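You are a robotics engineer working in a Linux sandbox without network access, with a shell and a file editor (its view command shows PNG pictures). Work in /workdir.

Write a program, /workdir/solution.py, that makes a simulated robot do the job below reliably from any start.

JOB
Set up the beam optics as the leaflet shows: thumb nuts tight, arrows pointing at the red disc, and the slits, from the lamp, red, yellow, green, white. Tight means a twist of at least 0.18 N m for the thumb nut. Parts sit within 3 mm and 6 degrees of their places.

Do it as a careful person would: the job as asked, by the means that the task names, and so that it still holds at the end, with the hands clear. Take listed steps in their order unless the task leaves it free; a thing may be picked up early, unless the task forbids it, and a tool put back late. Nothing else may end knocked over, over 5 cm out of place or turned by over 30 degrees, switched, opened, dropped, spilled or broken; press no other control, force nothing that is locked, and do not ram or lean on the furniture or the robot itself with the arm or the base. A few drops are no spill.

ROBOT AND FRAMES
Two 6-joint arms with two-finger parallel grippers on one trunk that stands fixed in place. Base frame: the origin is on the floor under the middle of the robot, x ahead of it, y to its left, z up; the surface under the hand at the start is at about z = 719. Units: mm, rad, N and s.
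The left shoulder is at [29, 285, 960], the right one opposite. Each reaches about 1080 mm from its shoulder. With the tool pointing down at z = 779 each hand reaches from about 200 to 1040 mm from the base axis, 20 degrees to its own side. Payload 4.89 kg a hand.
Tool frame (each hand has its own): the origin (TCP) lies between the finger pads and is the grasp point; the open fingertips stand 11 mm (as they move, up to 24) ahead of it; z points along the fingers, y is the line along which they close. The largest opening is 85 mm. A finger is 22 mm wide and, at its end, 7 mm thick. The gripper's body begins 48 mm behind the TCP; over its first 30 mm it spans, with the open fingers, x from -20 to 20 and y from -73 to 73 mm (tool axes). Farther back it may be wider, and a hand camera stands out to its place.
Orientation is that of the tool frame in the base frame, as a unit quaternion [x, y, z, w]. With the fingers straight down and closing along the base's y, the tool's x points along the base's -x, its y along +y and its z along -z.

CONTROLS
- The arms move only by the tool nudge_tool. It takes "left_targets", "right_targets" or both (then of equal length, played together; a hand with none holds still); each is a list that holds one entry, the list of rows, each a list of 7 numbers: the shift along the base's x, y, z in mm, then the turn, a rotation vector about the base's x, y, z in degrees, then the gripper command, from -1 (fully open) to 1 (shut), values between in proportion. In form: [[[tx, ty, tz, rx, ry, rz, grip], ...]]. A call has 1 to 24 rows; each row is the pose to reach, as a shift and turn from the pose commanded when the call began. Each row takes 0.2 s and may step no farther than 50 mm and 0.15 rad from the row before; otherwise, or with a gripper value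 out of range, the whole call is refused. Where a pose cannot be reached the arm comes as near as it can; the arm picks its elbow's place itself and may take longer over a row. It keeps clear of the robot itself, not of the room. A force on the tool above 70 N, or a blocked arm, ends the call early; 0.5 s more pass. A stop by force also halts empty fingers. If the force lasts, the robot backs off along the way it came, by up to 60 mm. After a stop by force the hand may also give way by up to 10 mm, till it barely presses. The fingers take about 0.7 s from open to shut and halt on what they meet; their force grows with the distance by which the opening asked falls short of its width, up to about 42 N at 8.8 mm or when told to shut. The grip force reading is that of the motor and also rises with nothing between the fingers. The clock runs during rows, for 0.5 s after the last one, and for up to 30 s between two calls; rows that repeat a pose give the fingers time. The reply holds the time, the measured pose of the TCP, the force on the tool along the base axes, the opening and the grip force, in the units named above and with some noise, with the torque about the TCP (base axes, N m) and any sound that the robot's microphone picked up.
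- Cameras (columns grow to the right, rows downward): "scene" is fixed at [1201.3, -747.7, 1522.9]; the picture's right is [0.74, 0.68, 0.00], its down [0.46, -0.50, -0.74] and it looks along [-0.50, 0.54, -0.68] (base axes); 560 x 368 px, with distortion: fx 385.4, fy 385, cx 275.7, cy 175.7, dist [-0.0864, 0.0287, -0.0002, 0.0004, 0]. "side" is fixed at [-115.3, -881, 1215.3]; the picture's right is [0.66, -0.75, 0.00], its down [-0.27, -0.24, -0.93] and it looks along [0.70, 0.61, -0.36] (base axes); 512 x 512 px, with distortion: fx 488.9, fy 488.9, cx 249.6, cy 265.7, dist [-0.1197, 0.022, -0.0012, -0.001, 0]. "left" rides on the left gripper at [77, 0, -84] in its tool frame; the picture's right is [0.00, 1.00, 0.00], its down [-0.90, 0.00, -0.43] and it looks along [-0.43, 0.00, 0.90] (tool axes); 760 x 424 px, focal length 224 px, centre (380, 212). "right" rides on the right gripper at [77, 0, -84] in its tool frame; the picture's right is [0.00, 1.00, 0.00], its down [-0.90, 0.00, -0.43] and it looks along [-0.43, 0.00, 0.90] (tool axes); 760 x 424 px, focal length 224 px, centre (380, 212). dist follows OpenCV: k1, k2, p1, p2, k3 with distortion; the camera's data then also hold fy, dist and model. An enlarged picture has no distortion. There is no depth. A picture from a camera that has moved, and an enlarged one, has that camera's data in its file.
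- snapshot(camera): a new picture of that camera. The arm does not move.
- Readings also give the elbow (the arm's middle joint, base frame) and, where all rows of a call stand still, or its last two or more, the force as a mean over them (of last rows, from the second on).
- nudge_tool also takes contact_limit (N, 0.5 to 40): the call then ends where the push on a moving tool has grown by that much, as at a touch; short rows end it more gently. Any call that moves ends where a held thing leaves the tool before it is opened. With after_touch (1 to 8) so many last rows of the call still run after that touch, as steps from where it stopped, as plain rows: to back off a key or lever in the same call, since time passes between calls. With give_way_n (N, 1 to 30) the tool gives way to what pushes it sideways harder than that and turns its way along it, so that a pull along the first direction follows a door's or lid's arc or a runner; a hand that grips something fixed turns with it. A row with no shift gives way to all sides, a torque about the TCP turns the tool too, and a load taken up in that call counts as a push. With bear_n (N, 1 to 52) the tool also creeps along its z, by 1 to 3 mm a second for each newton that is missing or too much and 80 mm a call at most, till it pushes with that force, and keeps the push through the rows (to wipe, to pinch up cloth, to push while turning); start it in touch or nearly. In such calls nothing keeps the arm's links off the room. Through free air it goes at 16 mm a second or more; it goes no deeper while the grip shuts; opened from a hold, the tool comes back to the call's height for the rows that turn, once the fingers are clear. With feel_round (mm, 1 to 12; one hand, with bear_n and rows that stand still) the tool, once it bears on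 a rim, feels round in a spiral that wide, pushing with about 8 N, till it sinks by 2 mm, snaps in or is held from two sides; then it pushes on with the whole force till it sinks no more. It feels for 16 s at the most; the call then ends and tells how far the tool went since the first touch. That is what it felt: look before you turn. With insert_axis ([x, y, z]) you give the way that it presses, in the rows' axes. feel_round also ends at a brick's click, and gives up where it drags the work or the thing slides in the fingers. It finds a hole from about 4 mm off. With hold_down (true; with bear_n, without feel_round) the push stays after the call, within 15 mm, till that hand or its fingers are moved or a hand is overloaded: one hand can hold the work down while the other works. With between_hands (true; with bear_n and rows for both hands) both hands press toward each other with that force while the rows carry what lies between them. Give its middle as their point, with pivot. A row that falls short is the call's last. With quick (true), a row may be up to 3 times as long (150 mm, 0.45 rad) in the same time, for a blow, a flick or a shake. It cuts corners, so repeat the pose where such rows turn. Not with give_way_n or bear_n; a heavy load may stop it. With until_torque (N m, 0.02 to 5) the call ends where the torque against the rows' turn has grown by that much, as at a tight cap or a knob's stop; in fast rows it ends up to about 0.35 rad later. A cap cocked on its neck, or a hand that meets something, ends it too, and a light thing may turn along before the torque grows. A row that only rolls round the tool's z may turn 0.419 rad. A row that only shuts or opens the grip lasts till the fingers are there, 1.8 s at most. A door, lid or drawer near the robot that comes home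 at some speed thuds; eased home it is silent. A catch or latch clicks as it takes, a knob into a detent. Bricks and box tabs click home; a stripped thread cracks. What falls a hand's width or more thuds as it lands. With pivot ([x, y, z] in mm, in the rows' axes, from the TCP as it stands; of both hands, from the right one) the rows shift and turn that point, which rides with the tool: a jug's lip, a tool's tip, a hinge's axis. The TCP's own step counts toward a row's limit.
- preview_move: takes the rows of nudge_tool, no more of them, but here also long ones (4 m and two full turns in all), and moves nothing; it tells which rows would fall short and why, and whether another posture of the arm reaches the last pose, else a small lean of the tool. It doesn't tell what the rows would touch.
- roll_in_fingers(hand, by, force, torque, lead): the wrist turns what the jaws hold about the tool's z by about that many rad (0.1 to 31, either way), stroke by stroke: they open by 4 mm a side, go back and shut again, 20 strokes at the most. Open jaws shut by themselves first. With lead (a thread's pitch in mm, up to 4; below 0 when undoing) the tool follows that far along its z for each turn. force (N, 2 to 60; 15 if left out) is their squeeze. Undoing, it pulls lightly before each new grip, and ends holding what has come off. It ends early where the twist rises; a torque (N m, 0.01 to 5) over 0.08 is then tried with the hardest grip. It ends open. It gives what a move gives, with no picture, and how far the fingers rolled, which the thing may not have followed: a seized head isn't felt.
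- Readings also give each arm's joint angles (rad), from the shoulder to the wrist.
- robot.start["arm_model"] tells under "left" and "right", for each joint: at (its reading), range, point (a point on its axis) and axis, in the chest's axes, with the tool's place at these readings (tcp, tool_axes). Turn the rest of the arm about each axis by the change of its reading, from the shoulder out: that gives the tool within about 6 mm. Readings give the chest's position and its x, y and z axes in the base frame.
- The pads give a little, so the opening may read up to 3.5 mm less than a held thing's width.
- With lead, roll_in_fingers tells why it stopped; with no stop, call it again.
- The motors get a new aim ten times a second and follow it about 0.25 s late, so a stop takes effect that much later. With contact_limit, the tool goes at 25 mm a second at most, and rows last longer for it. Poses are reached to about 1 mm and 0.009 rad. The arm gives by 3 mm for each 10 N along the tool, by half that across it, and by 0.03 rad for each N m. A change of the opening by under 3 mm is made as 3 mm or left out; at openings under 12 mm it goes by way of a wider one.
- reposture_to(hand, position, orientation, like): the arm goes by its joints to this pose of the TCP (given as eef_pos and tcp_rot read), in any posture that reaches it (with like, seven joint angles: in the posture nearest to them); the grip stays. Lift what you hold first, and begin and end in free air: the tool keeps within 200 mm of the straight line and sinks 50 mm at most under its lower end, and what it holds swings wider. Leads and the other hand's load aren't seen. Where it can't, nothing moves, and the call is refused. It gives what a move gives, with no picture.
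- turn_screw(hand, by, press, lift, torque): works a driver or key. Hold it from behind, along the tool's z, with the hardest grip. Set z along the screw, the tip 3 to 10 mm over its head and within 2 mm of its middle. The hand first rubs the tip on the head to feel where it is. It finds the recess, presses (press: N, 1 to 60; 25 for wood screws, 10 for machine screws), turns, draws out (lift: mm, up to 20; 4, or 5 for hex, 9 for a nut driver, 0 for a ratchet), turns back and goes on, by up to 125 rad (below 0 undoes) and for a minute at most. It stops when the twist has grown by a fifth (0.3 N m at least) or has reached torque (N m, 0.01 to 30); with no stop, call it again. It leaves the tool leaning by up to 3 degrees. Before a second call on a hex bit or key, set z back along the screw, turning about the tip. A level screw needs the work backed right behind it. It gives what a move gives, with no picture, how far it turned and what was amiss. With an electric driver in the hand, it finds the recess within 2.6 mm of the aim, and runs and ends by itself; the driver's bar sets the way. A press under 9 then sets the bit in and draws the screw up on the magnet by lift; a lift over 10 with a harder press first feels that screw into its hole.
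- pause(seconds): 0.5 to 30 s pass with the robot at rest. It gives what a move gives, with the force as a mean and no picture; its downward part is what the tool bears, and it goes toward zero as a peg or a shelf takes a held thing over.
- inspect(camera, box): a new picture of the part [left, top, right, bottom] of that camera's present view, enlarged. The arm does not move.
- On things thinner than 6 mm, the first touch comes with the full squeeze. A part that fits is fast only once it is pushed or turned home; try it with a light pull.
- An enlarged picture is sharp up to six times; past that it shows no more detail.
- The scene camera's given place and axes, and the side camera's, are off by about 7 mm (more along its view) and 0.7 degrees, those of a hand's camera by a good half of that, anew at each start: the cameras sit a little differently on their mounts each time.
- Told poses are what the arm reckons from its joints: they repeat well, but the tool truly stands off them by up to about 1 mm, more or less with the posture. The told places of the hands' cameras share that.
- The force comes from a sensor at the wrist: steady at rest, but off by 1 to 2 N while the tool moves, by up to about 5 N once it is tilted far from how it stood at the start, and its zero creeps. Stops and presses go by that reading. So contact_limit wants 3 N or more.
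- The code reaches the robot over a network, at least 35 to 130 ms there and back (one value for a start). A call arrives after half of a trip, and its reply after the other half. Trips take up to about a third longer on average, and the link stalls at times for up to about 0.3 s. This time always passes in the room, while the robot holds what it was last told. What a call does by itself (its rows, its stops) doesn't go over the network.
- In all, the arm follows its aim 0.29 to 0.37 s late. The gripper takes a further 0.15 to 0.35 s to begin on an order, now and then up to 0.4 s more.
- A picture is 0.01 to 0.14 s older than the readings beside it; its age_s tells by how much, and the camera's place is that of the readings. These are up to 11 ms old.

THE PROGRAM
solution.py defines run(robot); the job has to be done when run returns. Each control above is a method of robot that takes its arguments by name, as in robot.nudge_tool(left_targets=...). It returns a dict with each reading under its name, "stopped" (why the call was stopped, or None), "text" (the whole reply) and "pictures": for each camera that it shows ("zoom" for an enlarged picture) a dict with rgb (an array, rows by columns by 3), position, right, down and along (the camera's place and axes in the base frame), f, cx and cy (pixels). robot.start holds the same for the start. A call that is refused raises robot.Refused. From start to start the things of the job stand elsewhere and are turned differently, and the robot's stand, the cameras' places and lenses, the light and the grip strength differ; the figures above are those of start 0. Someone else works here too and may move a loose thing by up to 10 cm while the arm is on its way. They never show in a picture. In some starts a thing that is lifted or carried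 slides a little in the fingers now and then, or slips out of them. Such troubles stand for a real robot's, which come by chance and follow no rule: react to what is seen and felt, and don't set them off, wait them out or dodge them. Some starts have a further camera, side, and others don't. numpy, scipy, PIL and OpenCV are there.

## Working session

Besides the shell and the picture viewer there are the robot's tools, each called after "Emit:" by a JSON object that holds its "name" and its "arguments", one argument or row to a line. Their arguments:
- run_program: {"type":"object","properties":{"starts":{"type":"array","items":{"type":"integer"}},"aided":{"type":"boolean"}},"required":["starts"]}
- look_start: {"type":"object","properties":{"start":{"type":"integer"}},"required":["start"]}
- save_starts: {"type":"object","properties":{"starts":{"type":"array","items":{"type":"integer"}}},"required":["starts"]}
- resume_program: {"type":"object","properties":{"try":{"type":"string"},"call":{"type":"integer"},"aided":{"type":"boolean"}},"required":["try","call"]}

Start 0 reads:
clock: 0.0
left_eef_pos: [532.6, 175.2, 1026.5]
left_tcp_rot: [0.0, 1.0, 0.0, 0.0]
left_contact_force: [0.0, 0.0, 0.0]
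left_moment: [0.0, 0.0, 0.0]
left_opening: 85.1
left_grip_force: 0.2
left_joint angles: [0.223, 0.094, 0.0, 1.773, 1.868, 1.571, 0.223]
left_elbow: [97.1, 404.0, 1383.1]
right_eef_pos: [646.7, -303.9, 1060.6]
right_tcp_rot: [0.0, 1.0, 0.001, 0.0]
right_contact_force: [0.0, 0.0, 0.0]
right_moment: [0.0, 0.0, 0.0]
right_opening: 85.1
right_grip_force: 0.1
right_joint angles: [-0.031, 0.23, 0.0, 1.522, 1.754, 1.569, -0.031]
right_elbow: [157.9, -416.0, 1374.1]
chest position: [0.1, -0.0, 960.0]
chest axes: [[1.0, 0.0003, 0.0], [-0.0003, 1.0, 0.0], [0.0, 0.0, 1.0]]
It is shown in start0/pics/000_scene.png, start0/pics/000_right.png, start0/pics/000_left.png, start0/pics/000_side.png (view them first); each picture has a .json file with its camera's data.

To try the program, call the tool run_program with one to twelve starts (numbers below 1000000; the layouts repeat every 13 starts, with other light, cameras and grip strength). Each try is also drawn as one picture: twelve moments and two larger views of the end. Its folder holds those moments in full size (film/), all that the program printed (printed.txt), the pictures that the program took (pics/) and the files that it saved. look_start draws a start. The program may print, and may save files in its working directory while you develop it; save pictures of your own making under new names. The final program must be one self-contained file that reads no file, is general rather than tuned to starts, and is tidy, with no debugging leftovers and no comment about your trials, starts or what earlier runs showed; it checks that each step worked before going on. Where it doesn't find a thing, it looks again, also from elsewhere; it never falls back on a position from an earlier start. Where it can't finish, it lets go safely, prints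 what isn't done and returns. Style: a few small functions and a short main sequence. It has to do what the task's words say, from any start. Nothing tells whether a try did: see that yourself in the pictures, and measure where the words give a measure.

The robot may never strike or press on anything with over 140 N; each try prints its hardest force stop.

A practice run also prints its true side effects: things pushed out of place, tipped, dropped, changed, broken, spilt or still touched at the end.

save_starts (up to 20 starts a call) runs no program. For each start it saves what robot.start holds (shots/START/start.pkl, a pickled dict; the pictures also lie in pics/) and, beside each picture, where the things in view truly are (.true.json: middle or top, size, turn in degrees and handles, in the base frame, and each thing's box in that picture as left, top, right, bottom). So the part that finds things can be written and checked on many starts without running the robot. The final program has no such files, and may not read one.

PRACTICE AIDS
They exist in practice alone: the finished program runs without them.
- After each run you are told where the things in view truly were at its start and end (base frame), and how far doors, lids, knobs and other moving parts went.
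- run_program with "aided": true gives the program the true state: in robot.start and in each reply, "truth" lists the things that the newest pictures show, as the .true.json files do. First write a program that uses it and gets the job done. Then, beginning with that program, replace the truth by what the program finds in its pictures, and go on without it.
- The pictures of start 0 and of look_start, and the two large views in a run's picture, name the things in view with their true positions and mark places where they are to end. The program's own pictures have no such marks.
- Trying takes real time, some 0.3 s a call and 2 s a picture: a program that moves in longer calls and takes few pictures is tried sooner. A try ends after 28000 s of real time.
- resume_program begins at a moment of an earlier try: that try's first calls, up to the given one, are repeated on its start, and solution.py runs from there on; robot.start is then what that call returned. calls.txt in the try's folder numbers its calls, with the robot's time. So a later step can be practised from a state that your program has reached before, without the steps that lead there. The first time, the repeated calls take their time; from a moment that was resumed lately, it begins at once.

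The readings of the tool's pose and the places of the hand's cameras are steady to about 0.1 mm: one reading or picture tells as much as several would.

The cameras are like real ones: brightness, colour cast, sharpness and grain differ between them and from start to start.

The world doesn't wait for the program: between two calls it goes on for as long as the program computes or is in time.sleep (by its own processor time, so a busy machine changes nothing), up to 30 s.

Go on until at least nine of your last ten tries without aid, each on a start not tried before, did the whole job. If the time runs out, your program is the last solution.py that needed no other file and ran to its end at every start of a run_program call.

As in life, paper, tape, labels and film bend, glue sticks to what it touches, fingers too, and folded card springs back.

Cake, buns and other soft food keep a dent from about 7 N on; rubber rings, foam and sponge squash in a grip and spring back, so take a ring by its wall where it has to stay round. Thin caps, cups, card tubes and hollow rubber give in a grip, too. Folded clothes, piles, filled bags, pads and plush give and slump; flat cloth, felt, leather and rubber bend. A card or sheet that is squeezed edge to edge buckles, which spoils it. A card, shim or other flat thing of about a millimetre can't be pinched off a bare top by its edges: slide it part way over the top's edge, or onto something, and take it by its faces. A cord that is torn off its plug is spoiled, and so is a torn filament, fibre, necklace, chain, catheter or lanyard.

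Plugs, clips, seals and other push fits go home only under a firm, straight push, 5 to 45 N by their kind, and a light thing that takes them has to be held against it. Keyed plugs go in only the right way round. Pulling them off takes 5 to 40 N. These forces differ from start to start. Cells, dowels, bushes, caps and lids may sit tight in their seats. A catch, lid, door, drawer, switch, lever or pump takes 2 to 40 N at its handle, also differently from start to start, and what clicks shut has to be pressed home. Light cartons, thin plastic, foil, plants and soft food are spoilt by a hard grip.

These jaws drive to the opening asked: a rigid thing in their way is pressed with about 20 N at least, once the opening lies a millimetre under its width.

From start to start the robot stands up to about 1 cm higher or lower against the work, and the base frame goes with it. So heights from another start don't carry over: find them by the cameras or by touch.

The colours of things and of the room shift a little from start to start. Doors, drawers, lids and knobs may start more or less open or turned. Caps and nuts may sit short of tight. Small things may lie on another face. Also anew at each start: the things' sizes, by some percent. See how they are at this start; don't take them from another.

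```bash
cd /workdir; ls -laR . | head -50; for f in start0/pics/*.json; do echo $f; cat $f; echo; done
```

```text
.:
total 16
drwxr-xr-x  4 agent agent 4096 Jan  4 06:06 .
drwxr-xr-x 22 root  root  4096 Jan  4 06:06 ..
drwxr-xr-x  2 agent agent 4096 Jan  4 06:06 pics
drwxr-xr-x  3 agent agent 4096 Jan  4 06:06 start0

./pics:
total 8
drwxr-xr-x 2 agent agent 4096 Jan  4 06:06 .
drwxr-xr-x 4 agent agent 4096 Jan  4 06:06 ..

./start0:
total 12
drwxr-xr-x 3 agent agent 4096 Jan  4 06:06 .
drwxr-xr-x 4 agent agent 4096 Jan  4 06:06 ..
drwxr-xr-x 2 agent agent 4096 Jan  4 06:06 pics

./start0/pics:
total 1500
drwxr-xr-x 2 agent agent   4096 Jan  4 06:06 .
drwxr-xr-x 3 agent agent   4096 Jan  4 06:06 ..
-rw-r--r-- 1 agent agent    192 Jan  1  1970 000_left.json
-rw-r--r-- 1 agent agent 392836 Jan  1  1970 000_left.png
-rw-r--r-- 1 agent agent    194 Jan  1  1970 000_right.json
-rw-r--r-- 1 agent agent 403961 Jan  1  1970 000_right.png
-rw-r--r-- 1 agent agent    275 Jan  1  1970 000_scene.json
-rw-r--r-- 1 agent agent 313853 Jan  1  1970 000_scene.png
-rw-r--r-- 1 agent agent    275 Jan  1  1970 000_side.json
-rw-r--r-- 1 agent agent 393682 Jan  1  1970 000_side.png
start0/pics/000_left.json
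{"position": [454.6, 174.8, 1110.3], "right": [0.0003, 1.0, 0.0017], "down": [0.9026, -0.001, 0.4304], "along": [0.4304, 0.0013, -0.9026], "f": 223.6, "cx": 380.0, "cy": 212.0, "age_s": 0.042}
start0/pics/000_right.json
{"position": [571.3, -303.4, 1144.7], "right": [0.0004, 1.0, 0.0028], "down": [0.9026, -0.0015, 0.4305], "along": [0.4305, 0.0024, -0.9026], "f": 223.6, "cx": 380.0, "cy": 212.0, "age_s": 0.039}
start0/pics/000_scene.json
{"position": [1201.3, -747.7, 1522.9], "right": [0.7351, 0.678, 0.0], "down": [0.4581, -0.4966, -0.7373], "along": [-0.4999, 0.5419, -0.6756], "f": 385.4, "cx": 275.7, "cy": 175.7, "fy": 385.0, "dist": [-0.0864, 0.0287, -0.0002, 0.0004, 0], "model": "radial", "age_s": 0.043}
start0/pics/000_side.json
{"position": [-115.3, -881.0, 1215.3], "right": [0.6596, -0.7516, 0.0], "down": [-0.274, -0.2405, -0.9312], "along": [0.6999, 0.6142, -0.3646], "f": 488.9, "cx": 249.6, "cy": 265.7, "fy": 488.9, "dist": [-0.1197, 0.022, -0.0012, -0.001, 0], "model": "radial", "age_s": 0.035}
```

View /workdir/start0/pics/000_scene.png

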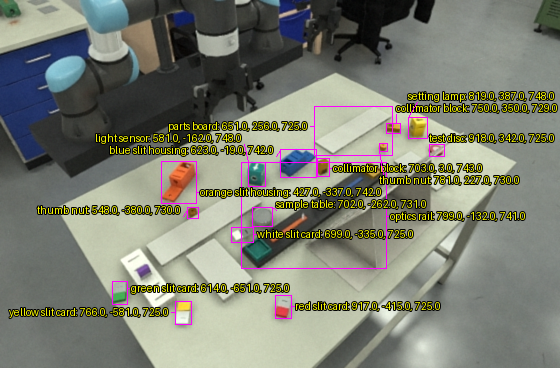

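View /workdir/start0/pics/000_right.png

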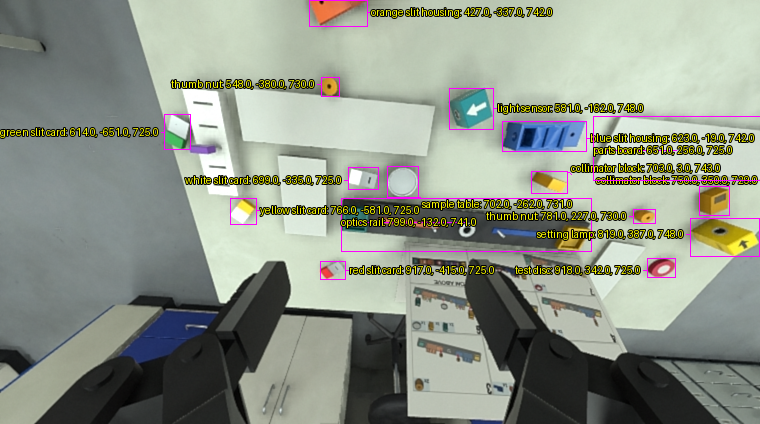

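View /workdir/start0/pics/000_left.png

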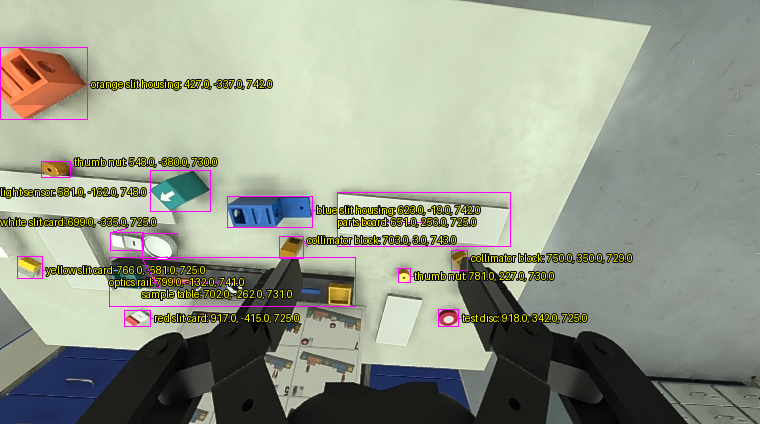

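View /workdir/start0/pics/000_side.png

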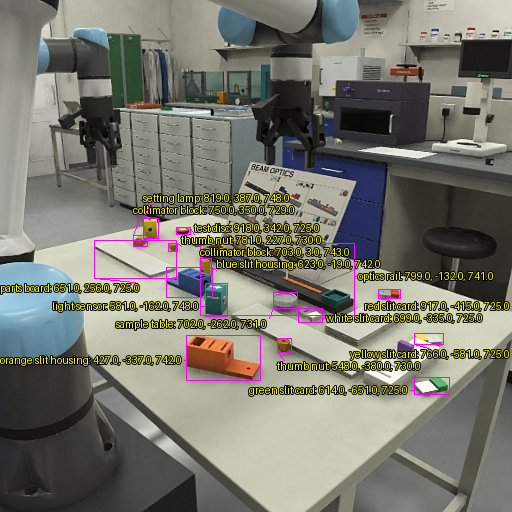

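Emit:
{"name": "save_starts", "arguments": {
  "starts": [0,1,2,3,4,5,6,7,8,9,10,11,12]
}}

```text
shots/0: start.pkl, pics/000_scene.true.json, pics/000_right.true.json, pics/000_left.true.json, pics/000_side.true.json
shots/1: start.pkl, pics/000_scene.true.json, pics/000_right.true.json, pics/000_left.true.json, pics/000_side.true.json
shots/2: start.pkl, pics/000_scene.true.json, pics/000_right.true.json, pics/000_left.true.json, pics/000_side.true.json
shots/3: start.pkl, pics/000_scene.true.json, pics/000_right.true.json, pics/000_left.true.json, pics/000_side.true.json
shots/4: start.pkl, pics/000_scene.true.json, pics/000_right.true.json, pics/000_left.true.json, pics/000_side.true.json
shots/5: start.pkl, pics/000_scene.true.json, pics/000_right.true.json, pics/000_left.true.json, pics/000_side.true.json
shots/6: start.pkl, pics/000_scene.true.json, pics/000_right.true.json, pics/000_left.true.json, pics/000_side.true.json
shots/7: start.pkl, pics/000_scene.true.json, pics/000_right.true.json, pics/000_left.true.json, pics/000_side.true.json
shots/8: start.pkl, pics/000_scene.true.json, pics/000_right.true.json, pics/000_left.true.json, pics/000_side.true.json
shots/9: start.pkl, pics/000_scene.true.json, pics/000_right.true.json, pics/000_left.true.json, pics/000_side.true.json
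shots/10: start.pkl, pics/000_scene.true.json, pics/000_right.true.json, pics/000_left.true.json, pics/000_side.true.json
shots/11: start.pkl, pics/000_scene.true.json, pics/000_right.true.json, pics/000_left.true.json, pics/000_side.true.json
shots/12: start.pkl, pics/000_scene.true.json, pics/000_right.true.json, pics/000_left.true.json, pics/000_side.true.json
```

```bash
cd /workdir; nproc; free -g; python3 -c "import sys,cv2,numpy,scipy;print(sys.version,cv2.__version__,numpy.__version__,scipy.__version__)"; pip list 2>/dev/null | head -50
```

```text
2
               total        used        free      shared  buff/cache   available
Mem:               3           0           3           0           0           3
Swap:              0           0           0
3.13.15 (main, Aug  5 2026, 12:25:43) [GCC 15.3.0] 4.12.0 2.3.5 1.16.1
```

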